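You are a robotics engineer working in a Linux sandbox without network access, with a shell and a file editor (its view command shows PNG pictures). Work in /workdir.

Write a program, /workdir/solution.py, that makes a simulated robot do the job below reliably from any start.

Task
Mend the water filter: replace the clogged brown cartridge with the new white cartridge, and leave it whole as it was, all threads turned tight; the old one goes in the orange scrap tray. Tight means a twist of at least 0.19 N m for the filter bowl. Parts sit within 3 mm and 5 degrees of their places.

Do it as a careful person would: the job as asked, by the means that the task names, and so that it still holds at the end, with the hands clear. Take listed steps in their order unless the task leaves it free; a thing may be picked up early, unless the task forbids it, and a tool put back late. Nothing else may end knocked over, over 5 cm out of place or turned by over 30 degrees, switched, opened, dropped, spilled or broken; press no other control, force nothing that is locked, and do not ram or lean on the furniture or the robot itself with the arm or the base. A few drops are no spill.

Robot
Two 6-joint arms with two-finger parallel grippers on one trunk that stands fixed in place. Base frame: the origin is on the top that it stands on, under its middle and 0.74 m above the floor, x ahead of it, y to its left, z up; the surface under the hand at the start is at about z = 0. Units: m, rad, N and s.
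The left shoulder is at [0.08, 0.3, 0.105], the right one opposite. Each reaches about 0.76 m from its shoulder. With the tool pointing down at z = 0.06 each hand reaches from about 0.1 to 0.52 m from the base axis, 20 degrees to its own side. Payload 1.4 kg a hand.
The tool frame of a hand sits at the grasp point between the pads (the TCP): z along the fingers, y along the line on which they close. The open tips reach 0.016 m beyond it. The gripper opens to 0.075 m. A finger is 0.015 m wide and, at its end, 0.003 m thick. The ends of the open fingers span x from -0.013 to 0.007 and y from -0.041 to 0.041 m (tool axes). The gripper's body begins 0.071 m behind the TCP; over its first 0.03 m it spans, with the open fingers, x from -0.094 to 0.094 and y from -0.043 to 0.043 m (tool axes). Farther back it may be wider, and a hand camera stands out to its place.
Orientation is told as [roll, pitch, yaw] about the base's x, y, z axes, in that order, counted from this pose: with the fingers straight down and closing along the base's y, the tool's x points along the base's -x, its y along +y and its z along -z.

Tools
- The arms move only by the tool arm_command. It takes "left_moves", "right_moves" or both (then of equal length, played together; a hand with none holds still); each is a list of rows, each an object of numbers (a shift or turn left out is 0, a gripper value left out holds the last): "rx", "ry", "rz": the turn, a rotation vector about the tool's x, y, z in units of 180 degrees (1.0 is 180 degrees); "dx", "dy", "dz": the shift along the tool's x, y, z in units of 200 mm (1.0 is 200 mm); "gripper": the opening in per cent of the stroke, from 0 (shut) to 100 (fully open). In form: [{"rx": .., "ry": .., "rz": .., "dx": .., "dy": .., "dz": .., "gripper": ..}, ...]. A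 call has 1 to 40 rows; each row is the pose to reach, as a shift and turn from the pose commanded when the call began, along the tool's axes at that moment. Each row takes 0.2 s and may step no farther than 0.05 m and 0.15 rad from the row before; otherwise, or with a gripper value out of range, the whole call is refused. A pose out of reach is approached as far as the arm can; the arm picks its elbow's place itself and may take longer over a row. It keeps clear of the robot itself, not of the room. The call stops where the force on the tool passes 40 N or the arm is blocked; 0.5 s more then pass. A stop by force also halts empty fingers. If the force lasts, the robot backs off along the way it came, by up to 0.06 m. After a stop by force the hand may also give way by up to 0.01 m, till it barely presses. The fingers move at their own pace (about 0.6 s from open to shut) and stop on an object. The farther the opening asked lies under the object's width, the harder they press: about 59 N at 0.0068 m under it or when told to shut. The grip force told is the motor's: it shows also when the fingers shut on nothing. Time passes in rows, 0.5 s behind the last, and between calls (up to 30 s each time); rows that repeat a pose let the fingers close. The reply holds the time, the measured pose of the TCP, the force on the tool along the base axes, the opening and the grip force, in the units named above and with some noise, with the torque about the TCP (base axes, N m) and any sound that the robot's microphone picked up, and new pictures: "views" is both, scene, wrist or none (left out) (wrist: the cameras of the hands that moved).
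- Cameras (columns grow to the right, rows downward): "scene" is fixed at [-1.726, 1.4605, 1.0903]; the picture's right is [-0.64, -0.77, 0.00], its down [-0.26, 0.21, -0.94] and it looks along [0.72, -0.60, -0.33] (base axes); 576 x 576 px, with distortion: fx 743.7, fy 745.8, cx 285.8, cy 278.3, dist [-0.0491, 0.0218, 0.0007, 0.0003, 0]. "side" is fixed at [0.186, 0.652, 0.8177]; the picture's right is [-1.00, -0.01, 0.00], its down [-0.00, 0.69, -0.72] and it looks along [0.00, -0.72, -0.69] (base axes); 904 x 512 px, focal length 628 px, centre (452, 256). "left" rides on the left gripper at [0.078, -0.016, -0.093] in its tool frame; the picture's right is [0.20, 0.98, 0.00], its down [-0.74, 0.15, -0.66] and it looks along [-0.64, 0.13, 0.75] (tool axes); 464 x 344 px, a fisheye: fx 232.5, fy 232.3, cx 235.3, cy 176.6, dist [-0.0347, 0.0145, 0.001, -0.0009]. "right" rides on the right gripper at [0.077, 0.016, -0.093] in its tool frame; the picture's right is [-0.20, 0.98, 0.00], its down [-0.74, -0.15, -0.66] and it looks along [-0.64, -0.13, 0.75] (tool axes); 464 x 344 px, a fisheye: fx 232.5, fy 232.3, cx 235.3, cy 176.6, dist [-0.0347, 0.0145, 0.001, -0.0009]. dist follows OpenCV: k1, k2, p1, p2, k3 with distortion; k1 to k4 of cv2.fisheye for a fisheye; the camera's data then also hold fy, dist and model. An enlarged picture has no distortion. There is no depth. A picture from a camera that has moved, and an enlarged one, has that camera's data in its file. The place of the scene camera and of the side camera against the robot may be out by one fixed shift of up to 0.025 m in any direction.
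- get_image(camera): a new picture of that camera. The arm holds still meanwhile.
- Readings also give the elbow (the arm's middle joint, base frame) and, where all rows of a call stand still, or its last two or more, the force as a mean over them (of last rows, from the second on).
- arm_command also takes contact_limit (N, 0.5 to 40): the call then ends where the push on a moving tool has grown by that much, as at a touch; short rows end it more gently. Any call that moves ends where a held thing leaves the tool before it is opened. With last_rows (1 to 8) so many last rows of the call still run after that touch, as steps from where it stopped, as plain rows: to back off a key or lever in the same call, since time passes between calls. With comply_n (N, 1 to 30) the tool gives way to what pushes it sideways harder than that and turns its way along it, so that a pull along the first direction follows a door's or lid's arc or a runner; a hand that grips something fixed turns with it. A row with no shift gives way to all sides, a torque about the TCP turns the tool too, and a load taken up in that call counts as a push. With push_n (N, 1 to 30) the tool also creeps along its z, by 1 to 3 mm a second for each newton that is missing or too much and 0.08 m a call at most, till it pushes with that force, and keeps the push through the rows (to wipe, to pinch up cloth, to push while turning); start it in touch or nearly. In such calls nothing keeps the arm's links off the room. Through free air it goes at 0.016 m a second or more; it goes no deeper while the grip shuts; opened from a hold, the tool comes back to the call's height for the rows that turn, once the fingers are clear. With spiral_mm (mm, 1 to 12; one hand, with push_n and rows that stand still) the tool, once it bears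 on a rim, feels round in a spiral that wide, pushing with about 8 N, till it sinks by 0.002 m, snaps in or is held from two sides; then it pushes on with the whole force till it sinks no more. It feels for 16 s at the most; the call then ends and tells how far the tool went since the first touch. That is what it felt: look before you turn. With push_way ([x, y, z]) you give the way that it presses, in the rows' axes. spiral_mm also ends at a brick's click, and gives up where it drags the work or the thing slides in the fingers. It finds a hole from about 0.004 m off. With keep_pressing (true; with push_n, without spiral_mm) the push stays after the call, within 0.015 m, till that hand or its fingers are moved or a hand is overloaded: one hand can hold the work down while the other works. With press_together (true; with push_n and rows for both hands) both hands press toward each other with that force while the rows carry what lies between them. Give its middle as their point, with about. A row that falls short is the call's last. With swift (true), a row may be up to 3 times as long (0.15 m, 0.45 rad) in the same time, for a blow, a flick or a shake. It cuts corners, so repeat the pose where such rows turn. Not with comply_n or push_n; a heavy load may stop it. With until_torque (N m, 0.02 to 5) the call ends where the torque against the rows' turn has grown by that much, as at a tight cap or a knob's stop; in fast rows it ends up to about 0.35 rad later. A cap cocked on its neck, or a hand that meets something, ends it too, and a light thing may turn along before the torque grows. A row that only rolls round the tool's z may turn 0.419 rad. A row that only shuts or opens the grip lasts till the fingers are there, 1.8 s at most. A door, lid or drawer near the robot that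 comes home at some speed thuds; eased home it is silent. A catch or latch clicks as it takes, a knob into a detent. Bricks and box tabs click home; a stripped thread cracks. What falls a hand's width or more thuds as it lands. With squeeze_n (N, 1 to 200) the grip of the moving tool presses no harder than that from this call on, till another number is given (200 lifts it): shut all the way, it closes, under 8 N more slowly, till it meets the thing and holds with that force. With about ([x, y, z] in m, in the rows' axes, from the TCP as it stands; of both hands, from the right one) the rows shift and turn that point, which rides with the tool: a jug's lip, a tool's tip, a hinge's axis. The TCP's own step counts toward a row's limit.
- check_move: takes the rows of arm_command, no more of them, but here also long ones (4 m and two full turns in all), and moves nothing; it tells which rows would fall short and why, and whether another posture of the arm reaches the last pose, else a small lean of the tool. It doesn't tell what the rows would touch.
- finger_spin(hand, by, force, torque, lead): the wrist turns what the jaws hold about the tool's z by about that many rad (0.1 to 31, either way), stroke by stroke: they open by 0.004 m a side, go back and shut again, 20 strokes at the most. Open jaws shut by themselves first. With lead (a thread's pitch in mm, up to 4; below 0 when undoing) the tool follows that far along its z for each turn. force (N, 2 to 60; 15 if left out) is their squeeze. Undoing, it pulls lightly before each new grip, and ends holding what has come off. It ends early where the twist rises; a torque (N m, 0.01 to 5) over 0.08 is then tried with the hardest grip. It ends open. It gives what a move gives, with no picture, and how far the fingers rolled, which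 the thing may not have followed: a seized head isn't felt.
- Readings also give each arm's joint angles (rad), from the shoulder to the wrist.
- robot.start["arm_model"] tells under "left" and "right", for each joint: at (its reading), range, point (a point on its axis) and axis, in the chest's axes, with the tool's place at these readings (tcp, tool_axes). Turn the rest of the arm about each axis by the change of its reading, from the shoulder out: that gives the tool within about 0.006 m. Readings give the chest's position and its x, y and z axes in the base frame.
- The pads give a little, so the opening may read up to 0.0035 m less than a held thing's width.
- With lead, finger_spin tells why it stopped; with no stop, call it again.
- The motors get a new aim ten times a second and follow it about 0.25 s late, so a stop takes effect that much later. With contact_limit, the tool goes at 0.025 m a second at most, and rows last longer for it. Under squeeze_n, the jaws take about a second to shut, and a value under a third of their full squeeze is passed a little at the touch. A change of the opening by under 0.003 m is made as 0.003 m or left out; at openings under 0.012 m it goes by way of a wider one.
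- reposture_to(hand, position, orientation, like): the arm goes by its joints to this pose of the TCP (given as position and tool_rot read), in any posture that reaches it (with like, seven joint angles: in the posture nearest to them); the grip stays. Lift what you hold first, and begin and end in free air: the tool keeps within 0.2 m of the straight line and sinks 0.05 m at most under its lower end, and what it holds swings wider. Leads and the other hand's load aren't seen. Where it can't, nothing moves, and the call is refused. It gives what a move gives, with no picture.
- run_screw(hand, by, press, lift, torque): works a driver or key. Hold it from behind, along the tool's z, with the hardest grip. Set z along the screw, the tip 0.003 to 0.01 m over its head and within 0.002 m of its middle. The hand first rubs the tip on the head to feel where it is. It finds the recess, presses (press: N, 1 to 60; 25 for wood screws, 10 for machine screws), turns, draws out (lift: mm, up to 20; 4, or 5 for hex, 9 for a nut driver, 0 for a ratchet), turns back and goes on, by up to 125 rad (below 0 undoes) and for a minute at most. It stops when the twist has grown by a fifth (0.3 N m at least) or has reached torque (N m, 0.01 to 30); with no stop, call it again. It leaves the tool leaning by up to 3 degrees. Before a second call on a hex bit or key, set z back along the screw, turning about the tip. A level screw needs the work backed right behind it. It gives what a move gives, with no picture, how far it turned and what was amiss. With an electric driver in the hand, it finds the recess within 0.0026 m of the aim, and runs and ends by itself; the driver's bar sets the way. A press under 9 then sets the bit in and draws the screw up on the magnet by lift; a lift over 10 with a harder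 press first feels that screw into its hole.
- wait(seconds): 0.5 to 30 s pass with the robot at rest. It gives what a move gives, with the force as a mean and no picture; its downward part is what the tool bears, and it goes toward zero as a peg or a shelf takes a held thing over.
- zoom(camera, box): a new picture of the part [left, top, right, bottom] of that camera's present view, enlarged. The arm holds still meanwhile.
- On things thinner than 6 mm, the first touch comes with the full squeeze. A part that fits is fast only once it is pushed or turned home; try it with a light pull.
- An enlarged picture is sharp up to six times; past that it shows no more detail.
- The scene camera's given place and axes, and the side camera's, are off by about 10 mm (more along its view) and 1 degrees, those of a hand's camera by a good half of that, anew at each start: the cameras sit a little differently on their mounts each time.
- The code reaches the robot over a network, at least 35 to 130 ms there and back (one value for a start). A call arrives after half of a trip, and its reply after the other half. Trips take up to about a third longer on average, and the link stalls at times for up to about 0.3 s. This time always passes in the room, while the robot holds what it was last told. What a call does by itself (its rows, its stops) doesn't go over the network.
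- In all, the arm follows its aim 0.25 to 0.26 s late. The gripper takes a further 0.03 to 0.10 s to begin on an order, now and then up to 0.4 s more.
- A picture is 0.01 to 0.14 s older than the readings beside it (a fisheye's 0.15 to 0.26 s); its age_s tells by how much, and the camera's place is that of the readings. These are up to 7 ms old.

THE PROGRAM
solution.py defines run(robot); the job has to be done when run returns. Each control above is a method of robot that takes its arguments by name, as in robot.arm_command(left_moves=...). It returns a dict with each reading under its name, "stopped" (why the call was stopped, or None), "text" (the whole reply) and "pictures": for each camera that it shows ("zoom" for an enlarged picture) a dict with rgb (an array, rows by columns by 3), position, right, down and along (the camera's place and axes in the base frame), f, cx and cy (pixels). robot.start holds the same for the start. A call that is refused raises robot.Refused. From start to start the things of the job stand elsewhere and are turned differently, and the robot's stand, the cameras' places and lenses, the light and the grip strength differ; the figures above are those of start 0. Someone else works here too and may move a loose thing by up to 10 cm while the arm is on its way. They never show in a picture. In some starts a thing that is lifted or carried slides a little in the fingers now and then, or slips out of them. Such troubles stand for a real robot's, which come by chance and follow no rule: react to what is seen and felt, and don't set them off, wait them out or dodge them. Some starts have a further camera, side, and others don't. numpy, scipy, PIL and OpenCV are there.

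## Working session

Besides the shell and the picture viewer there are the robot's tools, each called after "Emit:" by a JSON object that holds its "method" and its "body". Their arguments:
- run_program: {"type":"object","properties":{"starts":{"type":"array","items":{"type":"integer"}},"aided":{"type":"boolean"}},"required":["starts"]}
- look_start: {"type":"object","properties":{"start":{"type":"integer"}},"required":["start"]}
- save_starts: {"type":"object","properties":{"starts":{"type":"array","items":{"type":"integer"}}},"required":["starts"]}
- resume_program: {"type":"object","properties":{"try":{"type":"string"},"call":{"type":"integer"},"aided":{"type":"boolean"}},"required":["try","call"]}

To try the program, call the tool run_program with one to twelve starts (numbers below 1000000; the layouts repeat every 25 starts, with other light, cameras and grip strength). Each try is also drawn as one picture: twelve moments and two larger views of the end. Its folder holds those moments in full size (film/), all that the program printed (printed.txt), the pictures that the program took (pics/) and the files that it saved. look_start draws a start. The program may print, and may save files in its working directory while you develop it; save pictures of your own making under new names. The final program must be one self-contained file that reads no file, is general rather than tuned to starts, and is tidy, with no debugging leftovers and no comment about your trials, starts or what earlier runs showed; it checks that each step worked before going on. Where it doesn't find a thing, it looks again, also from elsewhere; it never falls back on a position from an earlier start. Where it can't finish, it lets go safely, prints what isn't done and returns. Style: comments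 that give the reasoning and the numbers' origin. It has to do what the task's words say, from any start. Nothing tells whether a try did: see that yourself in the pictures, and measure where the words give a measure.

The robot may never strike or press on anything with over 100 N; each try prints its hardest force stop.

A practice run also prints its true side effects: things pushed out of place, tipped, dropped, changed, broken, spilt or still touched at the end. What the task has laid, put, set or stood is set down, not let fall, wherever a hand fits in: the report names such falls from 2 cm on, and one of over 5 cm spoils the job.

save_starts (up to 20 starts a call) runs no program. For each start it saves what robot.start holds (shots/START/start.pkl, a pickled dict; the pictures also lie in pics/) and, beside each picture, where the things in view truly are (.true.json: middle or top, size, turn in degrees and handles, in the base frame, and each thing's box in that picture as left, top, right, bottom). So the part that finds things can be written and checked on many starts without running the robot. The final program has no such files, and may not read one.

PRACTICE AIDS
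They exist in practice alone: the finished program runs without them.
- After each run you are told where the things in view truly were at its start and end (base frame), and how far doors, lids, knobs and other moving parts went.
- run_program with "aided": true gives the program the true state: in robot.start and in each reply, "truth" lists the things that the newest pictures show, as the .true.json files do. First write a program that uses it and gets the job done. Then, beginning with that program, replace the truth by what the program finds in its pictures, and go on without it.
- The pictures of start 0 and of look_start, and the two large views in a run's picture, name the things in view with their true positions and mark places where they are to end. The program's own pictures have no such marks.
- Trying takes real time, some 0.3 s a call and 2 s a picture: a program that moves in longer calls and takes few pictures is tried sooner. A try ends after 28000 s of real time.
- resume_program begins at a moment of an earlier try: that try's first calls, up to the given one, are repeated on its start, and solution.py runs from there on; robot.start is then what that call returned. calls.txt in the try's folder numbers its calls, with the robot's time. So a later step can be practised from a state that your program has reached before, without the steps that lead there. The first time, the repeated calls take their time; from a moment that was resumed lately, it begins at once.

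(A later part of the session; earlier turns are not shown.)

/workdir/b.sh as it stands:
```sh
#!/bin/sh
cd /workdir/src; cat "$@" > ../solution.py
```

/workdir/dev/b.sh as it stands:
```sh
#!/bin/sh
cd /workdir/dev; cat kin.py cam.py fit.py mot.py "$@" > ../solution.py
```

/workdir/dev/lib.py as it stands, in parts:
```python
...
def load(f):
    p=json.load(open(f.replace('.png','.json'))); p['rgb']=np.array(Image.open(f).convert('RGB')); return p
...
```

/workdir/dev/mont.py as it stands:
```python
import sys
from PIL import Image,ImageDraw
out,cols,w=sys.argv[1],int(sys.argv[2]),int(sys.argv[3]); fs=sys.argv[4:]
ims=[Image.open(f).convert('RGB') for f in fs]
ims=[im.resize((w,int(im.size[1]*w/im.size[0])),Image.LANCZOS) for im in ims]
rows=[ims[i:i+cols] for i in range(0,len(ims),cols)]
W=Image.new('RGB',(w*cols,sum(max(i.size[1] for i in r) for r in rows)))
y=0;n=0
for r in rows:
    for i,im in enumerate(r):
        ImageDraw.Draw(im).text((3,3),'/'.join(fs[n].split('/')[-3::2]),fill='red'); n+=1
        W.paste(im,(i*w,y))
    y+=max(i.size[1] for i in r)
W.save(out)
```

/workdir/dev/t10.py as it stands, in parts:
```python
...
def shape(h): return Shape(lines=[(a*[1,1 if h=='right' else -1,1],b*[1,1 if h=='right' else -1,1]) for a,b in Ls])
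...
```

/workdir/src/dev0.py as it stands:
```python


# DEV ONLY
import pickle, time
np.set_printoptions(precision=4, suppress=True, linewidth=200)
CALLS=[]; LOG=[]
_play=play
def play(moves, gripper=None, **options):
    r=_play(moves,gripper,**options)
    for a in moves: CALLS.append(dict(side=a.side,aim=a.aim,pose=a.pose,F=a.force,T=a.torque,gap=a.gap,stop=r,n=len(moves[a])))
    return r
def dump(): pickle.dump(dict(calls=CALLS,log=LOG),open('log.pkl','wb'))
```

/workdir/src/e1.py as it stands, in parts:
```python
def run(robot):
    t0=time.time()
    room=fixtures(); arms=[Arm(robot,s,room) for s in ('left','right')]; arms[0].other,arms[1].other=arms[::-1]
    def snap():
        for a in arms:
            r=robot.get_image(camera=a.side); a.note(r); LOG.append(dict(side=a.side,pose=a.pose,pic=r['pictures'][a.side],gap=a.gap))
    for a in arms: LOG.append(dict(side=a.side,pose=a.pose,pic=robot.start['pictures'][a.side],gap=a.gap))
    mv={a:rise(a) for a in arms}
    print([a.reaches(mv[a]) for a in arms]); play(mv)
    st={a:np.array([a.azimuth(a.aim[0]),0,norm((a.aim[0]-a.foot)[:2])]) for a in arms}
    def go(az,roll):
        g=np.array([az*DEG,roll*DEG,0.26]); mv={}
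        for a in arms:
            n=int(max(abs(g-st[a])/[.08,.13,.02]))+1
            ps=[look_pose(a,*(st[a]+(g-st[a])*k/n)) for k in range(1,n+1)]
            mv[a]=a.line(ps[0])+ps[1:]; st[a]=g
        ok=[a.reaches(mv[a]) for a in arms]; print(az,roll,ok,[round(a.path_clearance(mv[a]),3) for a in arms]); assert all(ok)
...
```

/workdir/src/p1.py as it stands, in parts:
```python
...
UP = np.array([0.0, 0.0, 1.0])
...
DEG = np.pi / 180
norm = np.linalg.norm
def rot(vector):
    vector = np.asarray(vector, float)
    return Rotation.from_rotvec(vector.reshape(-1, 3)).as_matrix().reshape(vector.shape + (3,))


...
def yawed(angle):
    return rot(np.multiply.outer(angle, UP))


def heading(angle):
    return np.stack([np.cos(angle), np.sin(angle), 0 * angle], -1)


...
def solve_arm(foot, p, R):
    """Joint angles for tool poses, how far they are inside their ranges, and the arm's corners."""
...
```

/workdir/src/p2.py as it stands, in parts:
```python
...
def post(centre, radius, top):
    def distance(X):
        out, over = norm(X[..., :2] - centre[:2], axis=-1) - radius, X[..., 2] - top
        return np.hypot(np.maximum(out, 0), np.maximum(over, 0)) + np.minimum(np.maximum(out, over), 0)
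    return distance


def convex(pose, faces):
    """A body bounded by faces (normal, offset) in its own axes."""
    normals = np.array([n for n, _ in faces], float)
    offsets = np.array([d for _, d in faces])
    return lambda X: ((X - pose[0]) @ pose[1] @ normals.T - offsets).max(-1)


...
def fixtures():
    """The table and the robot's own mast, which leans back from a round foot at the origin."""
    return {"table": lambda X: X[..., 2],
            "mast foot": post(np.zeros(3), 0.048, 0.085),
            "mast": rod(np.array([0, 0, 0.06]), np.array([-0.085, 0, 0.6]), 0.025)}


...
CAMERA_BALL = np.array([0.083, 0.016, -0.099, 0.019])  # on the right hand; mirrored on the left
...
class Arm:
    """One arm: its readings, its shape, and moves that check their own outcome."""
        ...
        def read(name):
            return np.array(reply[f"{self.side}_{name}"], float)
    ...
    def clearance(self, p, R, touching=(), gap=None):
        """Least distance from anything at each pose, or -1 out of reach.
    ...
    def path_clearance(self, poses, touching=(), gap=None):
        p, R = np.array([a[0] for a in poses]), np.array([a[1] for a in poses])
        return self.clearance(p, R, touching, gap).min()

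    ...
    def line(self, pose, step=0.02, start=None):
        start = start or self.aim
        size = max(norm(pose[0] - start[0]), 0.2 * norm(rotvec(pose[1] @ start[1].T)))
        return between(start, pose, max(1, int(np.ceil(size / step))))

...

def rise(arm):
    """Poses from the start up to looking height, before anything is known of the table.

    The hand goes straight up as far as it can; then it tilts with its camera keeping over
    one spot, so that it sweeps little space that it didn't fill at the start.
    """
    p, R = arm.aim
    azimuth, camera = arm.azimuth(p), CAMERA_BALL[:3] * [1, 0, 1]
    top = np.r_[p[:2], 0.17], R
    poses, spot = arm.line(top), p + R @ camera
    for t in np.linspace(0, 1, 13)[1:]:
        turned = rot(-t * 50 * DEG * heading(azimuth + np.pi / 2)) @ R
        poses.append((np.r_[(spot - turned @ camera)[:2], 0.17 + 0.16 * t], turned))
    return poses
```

Emit:
{"method": "run_program", "body": {"starts": [0,1,2,3,14,18], "aided": true}}

```text
start 0: the program crashed; ended at 2 s after 5 calls; force stops 0; side effects: none; picture: runs/014_start0/film.png
truly, at the start (base frame, m): white cartridge middle [0.204, -0.325, 0.016], turned 175.0 degrees; mesh screen middle [0.165, -0.17, 0.076], turned -90.0 degrees; resin cartridge middle [0.165, -0.17, 0.093], turned -90.0 degrees; mesh screen middle [0.165, -0.17, 0.111], turned -90.0 degrees; carbon cartridge middle [0.165, -0.17, 0.128], turned -90.0 degrees; top strainer middle [0.165, -0.17, 0.146], turned -90.0 degrees; filter bowl middle [0.165, -0.17, 0.107], turned -90.0 degrees; clogged brown cartridge middle [0.165, -0.17, 0.058], turned -90.0 degrees; orange scrap tray top [0.141, -0.47, 0.004], turned -70.0 degrees; filter leaflet middle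 [0.425, -0.291, 0.133], turned -81.0 degrees; orange scrap tray middle [0.141, -0.47, 0.014], turned -70.0 degrees
truly, at the end (base frame, m): white cartridge middle [0.204, -0.325, 0.016], turned 175.0 degrees; mesh screen middle [0.165, -0.17, 0.076], turned -90.0 degrees; resin cartridge middle [0.165, -0.17, 0.093], turned -90.0 degrees; mesh screen middle [0.165, -0.17, 0.111], turned -90.0 degrees; carbon cartridge middle [0.165, -0.17, 0.128], turned -90.0 degrees; top strainer middle [0.165, -0.17, 0.146], turned -90.0 degrees; filter bowl middle [0.165, -0.17, 0.107], turned -90.0 degrees; clogged brown cartridge middle [0.165, -0.17, 0.058], turned -90.0 degrees; orange scrap tray top [0.141, -0.47, 0.004], turned -70.0 degrees; filter leaflet middle [0.425, -0.291, 0.133], turned -81.0 degrees; orange scrap tray middle [0.141, -0.47, 0.014], turned -70.0 degrees
[False, True]
0 0 [False, False] [np.float64(0.119), np.float64(0.119)]
Traceback (most recent call last):
  File "solution.py", line 335, in run
    go(0,0)
    ~~^^^^^
  File "solution.py", line 333, in go
    ok=[a.reaches(mv[a]) for a in arms]; print(az,roll,ok,[round(a.path_clearance(mv[a]),3) for a in arms]); assert all(ok)
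                                                                                                                    ~~~^^^^
AssertionError

start 1: the program crashed; ended at 2 s after 5 calls; force stops 0; side effects: none; picture: runs/014_start1/film.png
truly, at the start (base frame, m): white cartridge middle [0.218, -0.14, 0.016], turned -98.0 degrees; mesh screen middle [0.4, -0.279, 0.076], turned 135.0 degrees; resin cartridge middle [0.4, -0.279, 0.093], turned 135.0 degrees; mesh screen middle [0.4, -0.279, 0.111], turned 135.0 degrees; carbon cartridge middle [0.4, -0.279, 0.128], turned 135.0 degrees; top strainer middle [0.4, -0.279, 0.146], turned 135.0 degrees; filter bowl middle [0.4, -0.279, 0.107], turned 135.0 degrees; clogged brown cartridge middle [0.4, -0.279, 0.058], turned 135.0 degrees; orange scrap tray top [0.38, -0.028, 0.004], turned -41.0 degrees; filter leaflet middle [0.243, -0.589, 0.133], turned 131.0 degrees; orange scrap tray middle [0.38, -0.028, 0.014], turned -41.0 degrees
truly, at the end (base frame, m): white cartridge middle [0.218, -0.14, 0.016], turned -98.0 degrees; mesh screen middle [0.4, -0.279, 0.076], turned 135.0 degrees; resin cartridge middle [0.4, -0.279, 0.093], turned 135.0 degrees; mesh screen middle [0.4, -0.279, 0.111], turned 135.0 degrees; carbon cartridge middle [0.4, -0.279, 0.128], turned 135.0 degrees; top strainer middle [0.4, -0.279, 0.146], turned 135.0 degrees; filter bowl middle [0.4, -0.279, 0.107], turned 135.0 degrees; clogged brown cartridge middle [0.4, -0.279, 0.058], turned 135.0 degrees; orange scrap tray top [0.38, -0.028, 0.004], turned -41.0 degrees; filter leaflet middle [0.243, -0.589, 0.133], turned 131.0 degrees; orange scrap tray middle [0.38, -0.028, 0.014], turned -41.0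 degrees
[False, True]
0 0 [False, False] [np.float64(0.119), np.float64(0.119)]
Traceback (most recent call last):
  File "solution.py", line 335, in run
    go(0,0)
    ~~^^^^^
  File "solution.py", line 333, in go
    ok=[a.reaches(mv[a]) for a in arms]; print(az,roll,ok,[round(a.path_clearance(mv[a]),3) for a in arms]); assert all(ok)
                                                                                                                    ~~~^^^^
AssertionError

start 2: the program crashed; ended at 1 s after 5 calls; force stops 0; side effects: none; picture: runs/014_start2/film.png
truly, at the start (base frame, m): white cartridge middle [0.351, -0.107, 0.016], turned -36.0 degrees; mesh screen middle [0.4, -0.279, 0.076], turned 135.0 degrees; resin cartridge middle [0.4, -0.279, 0.093], turned 135.0 degrees; mesh screen middle [0.4, -0.279, 0.111], turned 135.0 degrees; carbon cartridge middle [0.4, -0.279, 0.128], turned 135.0 degrees; top strainer middle [0.4, -0.279, 0.146], turned 135.0 degrees; filter bowl middle [0.4, -0.279, 0.107], turned 135.0 degrees; clogged brown cartridge middle [0.4, -0.279, 0.058], turned 135.0 degrees; orange scrap tray top [0.161, -0.018, 0.004], turned 130.0 degrees; filter leaflet middle [0.307, -0.521, 0.133], turned 154.0 degrees; orange scrap tray middle [0.161, -0.018, 0.014], turned 130.0 degrees
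truly, at the end (base frame, m): white cartridge middle [0.351, -0.107, 0.016], turned -36.0 degrees; mesh screen middle [0.4, -0.279, 0.076], turned 135.0 degrees; resin cartridge middle [0.4, -0.279, 0.093], turned 135.0 degrees; mesh screen middle [0.4, -0.279, 0.111], turned 135.0 degrees; carbon cartridge middle [0.4, -0.279, 0.128], turned 135.0 degrees; top strainer middle [0.4, -0.279, 0.146], turned 135.0 degrees; filter bowl middle [0.4, -0.279, 0.107], turned 135.0 degrees; clogged brown cartridge middle [0.4, -0.279, 0.058], turned 135.0 degrees; orange scrap tray top [0.161, -0.018, 0.004], turned 130.0 degrees; filter leaflet middle [0.307, -0.521, 0.133], turned 154.0 degrees; orange scrap tray middle [0.161, -0.018, 0.014], turned 130.0 degrees
[False, False]
0 0 [False, False] [np.float64(0.119), np.float64(0.119)]
Traceback (most recent call last):
  File "solution.py", line 335, in run
    go(0,0)
    ~~^^^^^
  File "solution.py", line 333, in go
    ok=[a.reaches(mv[a]) for a in arms]; print(az,roll,ok,[round(a.path_clearance(mv[a]),3) for a in arms]); assert all(ok)
                                                                                                                    ~~~^^^^
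AssertionError

start 3: the program crashed; ended at 1 s after 5 calls; force stops 0; side effects: none; picture: runs/014_start3/film.png
truly, at the start (base frame, m): white cartridge middle [0.021, 0.09, 0.016], turned 175.0 degrees; mesh screen middle [0.165, 0.23, 0.076], turned -90.0 degrees; resin cartridge middle [0.165, 0.229, 0.093], turned -91.0 degrees; mesh screen middle [0.166, 0.229, 0.111], turned -91.0 degrees; carbon cartridge middle [0.166, 0.228, 0.128], turned -94.0 degrees; top strainer middle [0.166, 0.229, 0.146], turned -93.0 degrees; filter bowl middle [0.165, 0.23, 0.107], turned -87.0 degrees; clogged brown cartridge middle [0.165, 0.23, 0.058], turned -90.0 degrees; filter leaflet middle [0.417, 0.342, 0.133], turned -70.0 degrees; orange scrap tray middle [0.219, -0.097, 0.014], turned -112.0 degrees
truly, at the end (base frame, m): white cartridge middle [0.021, 0.09, 0.016], turned 175.0 degrees; mesh screen middle [0.165, 0.23, 0.076], turned -90.0 degrees; resin cartridge middle [0.165, 0.229, 0.093], turned -91.0 degrees; mesh screen middle [0.166, 0.229, 0.111], turned -91.0 degrees; carbon cartridge middle [0.166, 0.228, 0.128], turned -94.0 degrees; top strainer middle [0.166, 0.229, 0.146], turned -93.0 degrees; filter bowl middle [0.165, 0.23, 0.107], turned -87.0 degrees; clogged brown cartridge middle [0.165, 0.23, 0.058], turned -90.0 degrees; filter leaflet middle [0.417, 0.342, 0.133], turned -70.0 degrees; orange scrap tray middle [0.219, -0.097, 0.014], turned -112.0 degrees
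[True, False]
0 0 [False, False] [np.float64(0.119), np.float64(0.119)]
Traceback (most recent call last):
  File "solution.py", line 335, in run
    go(0,0)
    ~~^^^^^
  File "solution.py", line 333, in go
    ok=[a.reaches(mv[a]) for a in arms]; print(az,roll,ok,[round(a.path_clearance(mv[a]),3) for a in arms]); assert all(ok)
                                                                                                                    ~~~^^^^
AssertionError

start 14: the program crashed; ended at 1 s after 5 calls; force stops 0; side effects: none; picture: runs/014_start14/film.png
truly, at the start (base frame, m): white cartridge middle [0.233, -0.359, 0.016], turned 84.0 degrees; mesh screen middle [0.165, -0.17, 0.076], turned -90.0 degrees; resin cartridge middle [0.165, -0.17, 0.093], turned -90.0 degrees; mesh screen middle [0.165, -0.17, 0.111], turned -90.0 degrees; carbon cartridge middle [0.165, -0.17, 0.128], turned -90.0 degrees; top strainer middle [0.165, -0.17, 0.146], turned -90.0 degrees; filter bowl middle [0.165, -0.17, 0.107], turned -90.0 degrees; clogged brown cartridge middle [0.165, -0.17, 0.058], turned -90.0 degrees; orange scrap tray top [0.083, -0.521, 0.004], turned -91.0 degrees; filter leaflet middle [0.42, -0.194, 0.133], turned -78.0 degrees; orange scrap tray middle [0.083, -0.521, 0.014], turned -91.0 degrees
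truly, at the end (base frame, m): white cartridge middle [0.233, -0.359, 0.016], turned 84.0 degrees; mesh screen middle [0.165, -0.17, 0.076], turned -90.0 degrees; resin cartridge middle [0.165, -0.17, 0.093], turned -90.0 degrees; mesh screen middle [0.165, -0.17, 0.111], turned -90.0 degrees; carbon cartridge middle [0.165, -0.17, 0.128], turned -90.0 degrees; top strainer middle [0.165, -0.17, 0.146], turned -90.0 degrees; filter bowl middle [0.165, -0.17, 0.107], turned -90.0 degrees; clogged brown cartridge middle [0.165, -0.17, 0.058], turned -90.0 degrees; orange scrap tray top [0.083, -0.521, 0.004], turned -91.0 degrees; filter leaflet middle [0.42, -0.194, 0.133], turned -78.0 degrees; orange scrap tray middle [0.083, -0.521, 0.014], turned -91.0 degrees
[False, True]
0 0 [False, False] [np.float64(0.119), np.float64(0.119)]
Traceback (most recent call last):
  File "solution.py", line 335, in run
    go(0,0)
    ~~^^^^^
  File "solution.py", line 333, in go
    ok=[a.reaches(mv[a]) for a in arms]; print(az,roll,ok,[round(a.path_clearance(mv[a]),3) for a in arms]); assert all(ok)
                                                                                                                    ~~~^^^^
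AssertionError

start 18: the program crashed; ended at 1 s after 5 calls; force stops 0; side effects: none; picture: runs/014_start18/film.png
truly, at the start (base frame, m): white cartridge middle [0.0, -0.151, 0.016], turned 143.0 degrees; mesh screen middle [0.165, 0.03, 0.076], turned -90.0 degrees; resin cartridge middle [0.165, 0.03, 0.093], turned -90.0 degrees; mesh screen middle [0.165, 0.03, 0.111], turned -90.0 degrees; carbon cartridge middle [0.165, 0.03, 0.128], turned -90.0 degrees; top strainer middle [0.165, 0.03, 0.146], turned -90.0 degrees; filter bowl middle [0.165, 0.03, 0.107], turned -90.0 degrees; clogged brown cartridge middle [0.165, 0.03, 0.058], turned -90.0 degrees; orange scrap tray top [0.259, -0.26, 0.004], turned -57.0 degrees; orange scrap tray middle [0.259, -0.26, 0.014], turned -57.0 degrees; filter leaflet middle [0.424, 0.112, 0.133], turned -74.0 degrees
truly, at the end (base frame, m): white cartridge middle [0.0, -0.151, 0.016], turned 143.0 degrees; mesh screen middle [0.165, 0.03, 0.076], turned -90.0 degrees; resin cartridge middle [0.165, 0.03, 0.093], turned -90.0 degrees; mesh screen middle [0.165, 0.03, 0.111], turned -90.0 degrees; carbon cartridge middle [0.165, 0.03, 0.128], turned -90.0 degrees; top strainer middle [0.165, 0.03, 0.146], turned -90.0 degrees; filter bowl middle [0.165, 0.03, 0.107], turned -90.0 degrees; clogged brown cartridge middle [0.165, 0.03, 0.058], turned -90.0 degrees; orange scrap tray top [0.259, -0.26, 0.004], turned -57.0 degrees; orange scrap tray middle [0.259, -0.26, 0.014], turned -57.0 degrees; filter leaflet middle [0.424, 0.112, 0.133], turned -74.0 degrees
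[False, False]
0 0 [False, False] [np.float64(0.119), np.float64(0.119)]
Traceback (most recent call last):
  File "solution.py", line 335, in run
    go(0,0)
    ~~^^^^^
  File "solution.py", line 333, in go
    ok=[a.reaches(mv[a]) for a in arms]; print(az,roll,ok,[round(a.path_clearance(mv[a]),3) for a in arms]); assert all(ok)
                                                                                                                    ~~~^^^^
AssertionError
```

```bash
cd /workdir; tail -qn1 runs/01[4-9]*/printed.txt; ls runs
```

```text
AssertionError
AssertionError
AssertionError
AssertionError
AssertionError
AssertionError
003_start19
003_start2
004_start0
005_start6
006_start6
007_start6
008_start6
009_start6
010_start6
011_start6
012_start6
013_start6
014_start0
014_start1
014_start14
014_start18
014_start2
014_start3
```

```bash
cd /workdir; python - <<'E'
import re
s=open('src/p2.py').read()
i=s.index('def rise(arm):')
s=s[:i]+'''def rise(arm):
    """Poses from the start up to looking height, before anything is known of the table.

    The hand tilts late, unless its reach asks for it sooner, and its camera keeps over one
    spot. So it sweeps little space that it didn't fill at the start.
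    """
    p, R = arm.aim
    azimuth, camera = arm.azimuth(p), CAMERA_BALL[:3] * [1, 0, 1]
    poses, spot = [arm.aim], p + R @ camera
    for z in np.linspace(p[2], 0.33, 16)[1:]:
        tilts = np.linspace(np.interp(z, [0.17, 0.33], [0, 50]), 60, 40) * DEG
        turned = rot(-np.outer(tilts, heading(azimuth + np.pi / 2))) @ R
        places = (spot - turned @ camera) * [1, 1, 0] + z * UP
        k = np.argmax(solve_arm(arm.foot, places, turned)[1] > 0.06)
        poses += arm.line((places[k], turned[k]), 0.025, poses[-1])
    return poses[1:]
'''
open('src/p2.py','w').write(s)
E
cat > dev/off.py <<'E'
import sys,json,glob,pickle,time
def use(*fs):
    for f in fs: exec(compile(open(f'/workdir/src/{f}.py').read(),f,'exec'),globals())
def truth(s):
    T={}
    for f in glob.glob(f'/workdir/shots/{s%25}/pics/*.true.json'):
        for t in json.load(open(f))['things']:
            if 'centre' in t: T[t['name']]=(np.array(t['centre'][:2]+[0.]),np.radians(t['yaw']))
    return dict(filter=T['filter bowl'],white=T['white cartridge'],tray=T['orange scrap tray'],leaflet=T['filter leaflet'])
class Fake:
    def __init__(s,n): s.start=pickle.load(open(f'/workdir/shots/{n}/start.pkl','rb'))
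from PIL import Image
def up(rgb,k): return np.ascontiguousarray(cv2.resize(rgb,None,fx=k,fy=k,interpolation=cv2.INTER_CUBIC if k>1 else cv2.INTER_AREA))
def sheet(ims,cols,f='/workdir/pics/m.png'):
    h=max(i.shape[0] for i in ims); w=max(i.shape[1] for i in ims); W=np.zeros((h*((len(ims)+cols-1)//cols),w*cols,3),np.uint8)
    for n,i in enumerate(ims): W[n//cols*h:n//cols*h+i.shape[0],n%cols*w:n%cols*w+i.shape[1]]=i
    Image.fromarray(W).save(f)
import numpy as np
np.set_printoptions(precision=4,suppress=True,linewidth=200)
E
cat > dev/t12.py <<'E'
exec(open('/workdir/dev/off.py').read()); use('p1','p2')
for s in range(25):
    T=truth(s); room=fixtures(); c,y=T['leaflet']
    n=np.array([0,-.265,.125]); n/=norm(n)
    room['leaflet']=convex((c,yawed(y)),[(n,-0.097*n[1]),((1,0,0),.21),((-1,0,0),.21),((0,0,1),.265),((0,1,0),.03)])
    room['filter']=post(T['filter'][0],.035,.18)
    arms=[Arm(Fake(s),h,room) for h in ('left','right')]; arms[0].other,arms[1].other=arms[::-1]
    print(s,[(round(float(a.clearance(*a.pose)),3),round(a.path_clearance(rise(a)[1:]),3),len(rise(a))) for a in arms],end=' ' if s%2==0 else '\n')
E
python dev/t12.py | sed 's/np.float64//g'
```

```text
0 [(0.112, (0.114), 15), (0.017, (0.028), 15)] 1 [(0.113, (0.114), 15), (0.002, (0.016), 15)]
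2 [(0.1, (0.11), 15), (0.025, (0.027), 15)] 3 [(0.015, (0.026), 15), (0.113, (0.112), 15)]
4 [(0.002, (0.018), 15), (0.113, (0.113), 15)] 5 [(0.046, (0.057), 15), (0.043, (0.042), 15)]
6 [(0.027, (0.039), 15), (0.024, (0.023), 15)] 7 [(0.101, (0.11), 15), (0.025, (0.036), 15)]
8 [(0.047, (0.058), 15), (0.113, (0.113), 15)] 9 [(0.008, (0.024), 15), (0.1, (0.11), 15)]
10 [(-0.003, (0.011), 15), (0.081, (0.081), 15)] 11 [(0.02, (0.036), 15), (0.081, (0.082), 15)]
12 [(0.011, (0.031), 15), (0.114, (0.113), 15)] 13 [(0.033, (0.033), 15), (0.006, (0.006), 15)]
14 [(0.112, (0.111), 15), (0.028, (0.04), 15)] 15 [(0.013, (0.025), 15), (0.113, (0.113), 15)]
16 [(0.111, (0.114), 15), (0.013, (0.024), 15)] 17 [(0.085, (0.085), 15), (0.008, (0.023), 15)]
18 [(0.019, (0.019), 15), (0.109, (0.109), 15)] 19 [(0.028, (0.037), 15), (0.097, (0.095), 15)]
20 [(0.003, (0.02), 15), (0.108, (0.111), 15)] 21 [(0.028, (0.04), 15), (0.113, (0.113), 15)]
22 [(0.034, (0.037), 15), (0.113, (0.112), 15)] 23 [(0.061, (0.072), 15), (0.113, (0.113), 15)]
24 [(0.002, (0.013), 15), (0.113, (0.113), 15)] 
```

```bash
cd /workdir; sed -i 's/print(\[a.reaches(mv\[a\]) for a in arms\]); play(mv)/assert all(a.reaches(mv[a]) for a in arms); play(mv)/; s/print(az,roll,ok,\[round(a.path_clearance(mv\[a\]),3) for a in arms\]); assert all(ok)/assert all(ok),(az,roll,ok)/' src/e1.py; ./b.sh p1.py p2.py dev0.py e1.py
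```

```text
(no output)
```

Emit:
{"method": "run_program", "body": {"starts": [0,2,3]}}

```text
start 0: the program crashed; ended at 6 s after 9 calls; force stops 0; side effects: none; picture: runs/015_start0/film.png
truly, at the start (base frame, m): white cartridge middle [0.204, -0.325, 0.016], turned 175.0 degrees; mesh screen middle [0.165, -0.17, 0.076], turned -90.0 degrees; resin cartridge middle [0.165, -0.17, 0.093], turned -90.0 degrees; mesh screen middle [0.165, -0.17, 0.111], turned -90.0 degrees; carbon cartridge middle [0.165, -0.17, 0.128], turned -90.0 degrees; top strainer middle [0.165, -0.17, 0.146], turned -90.0 degrees; filter bowl middle [0.165, -0.17, 0.107], turned -90.0 degrees; clogged brown cartridge middle [0.165, -0.17, 0.058], turned -90.0 degrees; orange scrap tray top [0.141, -0.47, 0.004], turned -70.0 degrees; filter leaflet middle [0.425, -0.291, 0.133], turned -81.0 degrees; orange scrap tray middle [0.141, -0.47, 0.014], turned -70.0 degrees
truly, at the end (base frame, m): white cartridge middle [0.204, -0.325, 0.016], turned 175.0 degrees; mesh screen middle [0.165, -0.17, 0.076], turned -90.0 degrees; resin cartridge middle [0.165, -0.17, 0.093], turned -90.0 degrees; mesh screen middle [0.165, -0.17, 0.111], turned -90.0 degrees; carbon cartridge middle [0.165, -0.17, 0.128], turned -90.0 degrees; top strainer middle [0.165, -0.17, 0.146], turned -90.0 degrees; filter bowl middle [0.165, -0.17, 0.107], turned -90.0 degrees; clogged brown cartridge middle [0.165, -0.17, 0.058], turned -90.0 degrees; orange scrap tray top [0.141, -0.47, 0.004], turned -70.0 degrees; filter leaflet middle [0.425, -0.291, 0.133], turned -81.0 degrees; orange scrap tray middle [0.141, -0.47, 0.014], turned -70.0 degrees
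Traceback (most recent call last):
  File "solution.py", line 339, in run
    go(az,roll); snap()
    ~~^^^^^^^^^
  File "solution.py", line 336, in go
    play(mv)
    ~~~~^^^^
  File "solution.py", line 315, in play
    r=_play(moves,gripper,**options)
  File "solution.py", line 275, in play
    reply = robot.arm_command(**{arm.side + "_moves": arm.rows(poses, gripper) for arm, poses in parts.items()},
Refused: row 3 steps farther than a row can; nothing moved

start 2: the program crashed; ended at 10 s after 9 calls; force stops 0; side effects: none; picture: runs/015_start2/film.png
truly, at the start (base frame, m): white cartridge middle [0.351, -0.107, 0.016], turned -36.0 degrees; mesh screen middle [0.4, -0.279, 0.076], turned 135.0 degrees; resin cartridge middle [0.4, -0.279, 0.093], turned 135.0 degrees; mesh screen middle [0.4, -0.279, 0.111], turned 135.0 degrees; carbon cartridge middle [0.4, -0.279, 0.128], turned 135.0 degrees; top strainer middle [0.4, -0.279, 0.146], turned 135.0 degrees; filter bowl middle [0.4, -0.279, 0.107], turned 135.0 degrees; clogged brown cartridge middle [0.4, -0.279, 0.058], turned 135.0 degrees; orange scrap tray top [0.161, -0.018, 0.004], turned 130.0 degrees; filter leaflet middle [0.307, -0.521, 0.133], turned 154.0 degrees; orange scrap tray middle [0.161, -0.018, 0.014], turned 130.0 degrees
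truly, at the end (base frame, m): white cartridge middle [0.351, -0.107, 0.016], turned -36.0 degrees; mesh screen middle [0.4, -0.279, 0.076], turned 135.0 degrees; resin cartridge middle [0.4, -0.279, 0.093], turned 135.0 degrees; mesh screen middle [0.4, -0.279, 0.111], turned 135.0 degrees; carbon cartridge middle [0.4, -0.279, 0.128], turned 135.0 degrees; top strainer middle [0.4, -0.279, 0.146], turned 135.0 degrees; filter bowl middle [0.4, -0.279, 0.107], turned 135.0 degrees; clogged brown cartridge middle [0.4, -0.279, 0.058], turned 135.0 degrees; orange scrap tray top [0.161, -0.018, 0.004], turned 130.0 degrees; filter leaflet middle [0.307, -0.521, 0.133], turned 154.0 degrees
Traceback (most recent call last):
  File "solution.py", line 339, in run
    go(az,roll); snap()
    ~~^^^^^^^^^
  File "solution.py", line 336, in go
    play(mv)
    ~~~~^^^^
  File "solution.py", line 315, in play
    r=_play(moves,gripper,**options)
  File "solution.py", line 275, in play
    reply = robot.arm_command(**{arm.side + "_moves": arm.rows(poses, gripper) for arm, poses in parts.items()},
Refused: row 3 steps farther than a row can; nothing moved

start 3: the program crashed; ended at 6 s after 9 calls; force stops 0; side effects: none; picture: runs/015_start3/film.png
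truly, at the start (base frame, m): white cartridge middle [0.021, 0.09, 0.016], turned 175.0 degrees; mesh screen middle [0.165, 0.23, 0.076], turned -90.0 degrees; resin cartridge middle [0.165, 0.229, 0.093], turned -91.0 degrees; mesh screen middle [0.166, 0.229, 0.111], turned -91.0 degrees; carbon cartridge middle [0.166, 0.228, 0.128], turned -94.0 degrees; top strainer middle [0.166, 0.229, 0.146], turned -93.0 degrees; filter bowl middle [0.165, 0.23, 0.107], turned -87.0 degrees; clogged brown cartridge middle [0.165, 0.23, 0.058], turned -90.0 degrees; filter leaflet middle [0.417, 0.342, 0.133], turned -70.0 degrees; orange scrap tray middle [0.219, -0.097, 0.014], turned -112.0 degrees
truly, at the end (base frame, m): white cartridge middle [0.021, 0.09, 0.016], turned 175.0 degrees; mesh screen middle [0.165, 0.23, 0.076], turned -90.0 degrees; resin cartridge middle [0.165, 0.229, 0.093], turned -91.0 degrees; mesh screen middle [0.166, 0.229, 0.111], turned -91.0 degrees; carbon cartridge middle [0.166, 0.228, 0.128], turned -94.0 degrees; top strainer middle [0.166, 0.229, 0.146], turned -93.0 degrees; filter bowl middle [0.165, 0.23, 0.107], turned -87.0 degrees; clogged brown cartridge middle [0.165, 0.23, 0.058], turned -90.0 degrees; filter leaflet middle [0.417, 0.342, 0.133], turned -70.0 degrees; orange scrap tray middle [0.219, -0.097, 0.014], turned -112.0 degrees
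Traceback (most recent call last):
  File "solution.py", line 339, in run
    go(az,roll); snap()
    ~~^^^^^^^^^
  File "solution.py", line 336, in go
    play(mv)
    ~~~~^^^^
  File "solution.py", line 315, in play
    r=_play(moves,gripper,**options)
  File "solution.py", line 275, in play
    reply = robot.arm_command(**{arm.side + "_moves": arm.rows(poses, gripper) for arm, poses in parts.items()},
Refused: row 3 steps farther than a row can; nothing moved
```

```bash
cd /workdir; python dev/mont.py pics/m.png 5 390 runs/015_start3/pics/*{left,right}.png
```

```text
(no output)
```

View /workdir/pics/m.png

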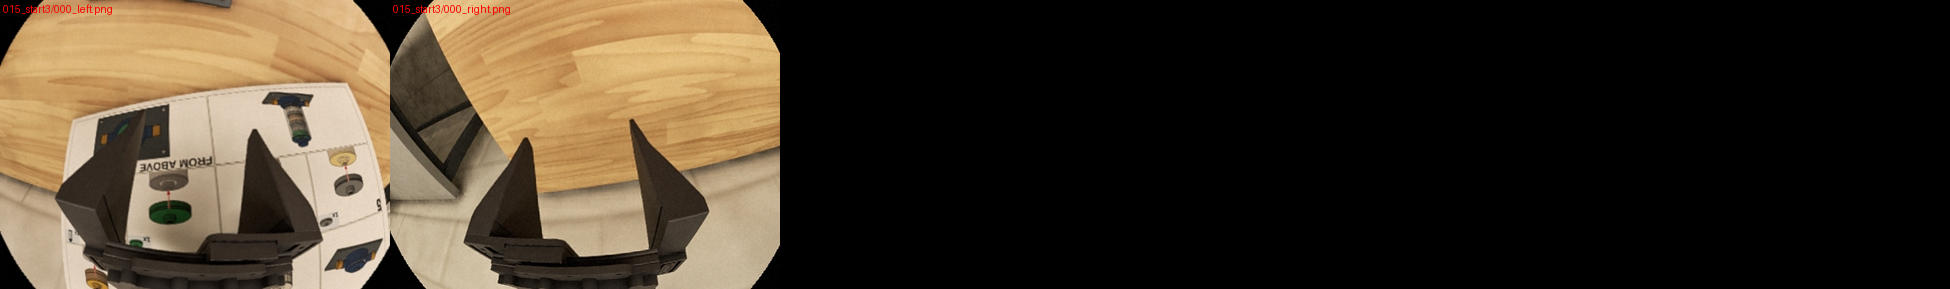

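```bash
cd /workdir && ls . src dev && cat b.sh && cat src/p1.py
```

```text
.:
b.sh
dev
pics
runs
shots
solution.py
src
start0
summ.py

dev:
b.sh
cam.py
e1.py
e2.py
e3.py
e4.py
e5.py
e6.py
e7.py
ex.py
fingers.npy
fit.py
kin.py
lib.py
mont.py
mot.py
off.py
rz.py
t1.py
t10.py
t11.py
t12.py
t2.py
t3.py
t4.py
t5.py
t6.py
t7.py
t8.py
t9.py

src:
dev0.py
e1.py
p1.py
p2.py
#!/bin/sh
cd /workdir/src; cat "$@" > ../solution.py
"""Mend the water filter: swap the clogged brown cartridge for the white one.

From the bottom up the filter is: a base bolted to the table, the brown
cartridge, a mesh, the resin cartridge, a mesh, the carbon cartridge, the green
strainer, and over them all the screwed-on bowl. Each part has a spigot on top
and a socket below. A cartridge sits loose on its spigot; the meshes and the
strainer are push fits, so each comes up with the cartridge under it.

The arms' readings are a centimetre out, and the spigots allow about 2 mm. So
the readings only steer short moves: before every grasp and every fit the hand's
own camera measures the parts against the fingers and against each other.

Units are m, rad and N. A pose is a pair (position, rotation matrix).
"""
import itertools

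import cv2
import numpy as np
from scipy.sparse.csgraph import dijkstra
from scipy.spatial.transform import Rotation


class Trouble(Exception):
    """A step did not work out."""


# ---------------------------------------------------------------- geometry

UP = np.array([0.0, 0.0, 1.0])
LEVEL = np.eye(3)
DOWN = np.diag([-1.0, 1.0, -1.0])  # the tool's axes with the fingers straight down
DEG = np.pi / 180
norm = np.linalg.norm


def rot(vector):
    vector = np.asarray(vector, float)
    return Rotation.from_rotvec(vector.reshape(-1, 3)).as_matrix().reshape(vector.shape + (3,))


def rotvec(R):
    return Rotation.from_matrix(R).as_rotvec()


def yawed(angle):
    return rot(np.multiply.outer(angle, UP))


def heading(angle):
    return np.stack([np.cos(angle), np.sin(angle), 0 * angle], -1)


def bearing(vector):
    return np.arctan2(vector[..., 1], vector[..., 0])


def leaning(yaw, tilt):
    """The tool with its fingers tilted from straight down toward the heading yaw."""
    return yawed(yaw) @ rot([0, -tilt, 0]) @ DOWN


def swing(a, b):
    """The shortest rotation vector that turns the unit vector a into b."""
    axis = np.cross(a, b)
    return axis * np.arctan2(norm(axis), a @ b) / (norm(axis) + 1e-12)


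def compose(a, b):
    return a[0] + a[1] @ b[0], a[1] @ b[1]


def inverse(a):
    return -a[1].T @ a[0], a[1].T


def shifted(pose, by):
    return pose[0] + by, pose[1]


def circle(radius, z, n=12):
    return radius * heading(np.arange(n) * 2 * np.pi / n) + z * UP


def between(a, b, n):
    """n poses in even steps from a to b, without a itself."""
    turn = rotvec(b[1] @ a[1].T)
    return [(a[0] + (b[0] - a[0]) * k / n, rot(turn * k / n) @ a[1]) for k in range(1, n + 1)]


# -------------------------------------------------------------- kinematics
# Lengths and joint ranges are those of robot.start["arm_model"].

UPPER_ARM, FOREARM, ELBOW_KINK = 0.264, 0.2522, 0.2403
SHOULDER_OUT, SHOULDER_UP, WRIST_LINK = 0.02, 0.105, 0.074
WRIST = np.array([-0.044, 0.0, -0.167])  # where the last two axes cross, in tool axes
JOINT_LOW = np.array([-2.58, -1.53, 0.04, -1.53, -1.53, -2.05])
JOINT_HIGH = np.array([2.58, 2.05, 3.05, 1.53, 1.53, 2.05])


def solve_arm(foot, p, R):
    """Joint angles for tool poses, how far they are inside their ranges, and the arm's corners."""
    wrist = p + R @ WRIST
    azimuth = bearing(wrist - foot)
    out, across = heading(azimuth), heading(azimuth + np.pi / 2)
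    x, z = R[..., 0], R[..., 2]
    pitch = np.arctan2((z * out).sum(-1), z[..., 2]) % (2 * np.pi)
    side = np.arcsin(np.clip((z * across).sum(-1), -1, 1))
    link = np.sin(pitch)[..., None] * out + np.cos(pitch)[..., None] * UP
    back = np.cross(across, link)
    roll = np.arctan2((np.cross(back, x) * z).sum(-1), (back * x).sum(-1))
    shoulder, knuckle = foot + SHOULDER_OUT * out + SHOULDER_UP * UP, wrist - WRIST_LINK * link
    span = knuckle - shoulder
    length = norm(span, axis=-1)
    bend = np.arccos(np.clip((length**2 - UPPER_ARM**2 - FOREARM**2) / (2 * UPPER_ARM * FOREARM), -1, 1))
    lift = np.arctan2((span * out).sum(-1), span[..., 2]) - np.arctan2(
        FOREARM * np.sin(bend), UPPER_ARM + FOREARM * np.cos(bend))
    q = np.stack([azimuth, lift, bend + ELBOW_KINK, pitch - lift - bend - ELBOW_KINK, side, roll], -1)
    # A stretched elbow or a wrist over the foot's axis needs wide swings for small steps.
    room = np.minimum.reduce([np.minimum(q - JOINT_LOW, JOINT_HIGH - q).min(-1), bend - 0.3,
                              10 * (((wrist - foot) * out).sum(-1) - 0.05)])
    elbow = shoulder + UPPER_ARM * (np.sin(lift)[..., None] * out + np.cos(lift)[..., None] * UP)
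    return q, room, (shoulder, elbow, knuckle, wrist, back)


def jacobian(foot, p, R):
    """How the tool's position and rotation answer to the six joints."""
    q, _, (shoulder, elbow, knuckle, wrist, back) = solve_arm(foot, p, R)
    across = heading(q[0] + np.pi / 2)
    axes = np.array([UP, across, across, across, -back, R[:, 2]])
    points = np.array([foot, shoulder, elbow, knuckle, wrist, wrist])
    return np.vstack([np.cross(axes, p - points).T, axes.T])
```

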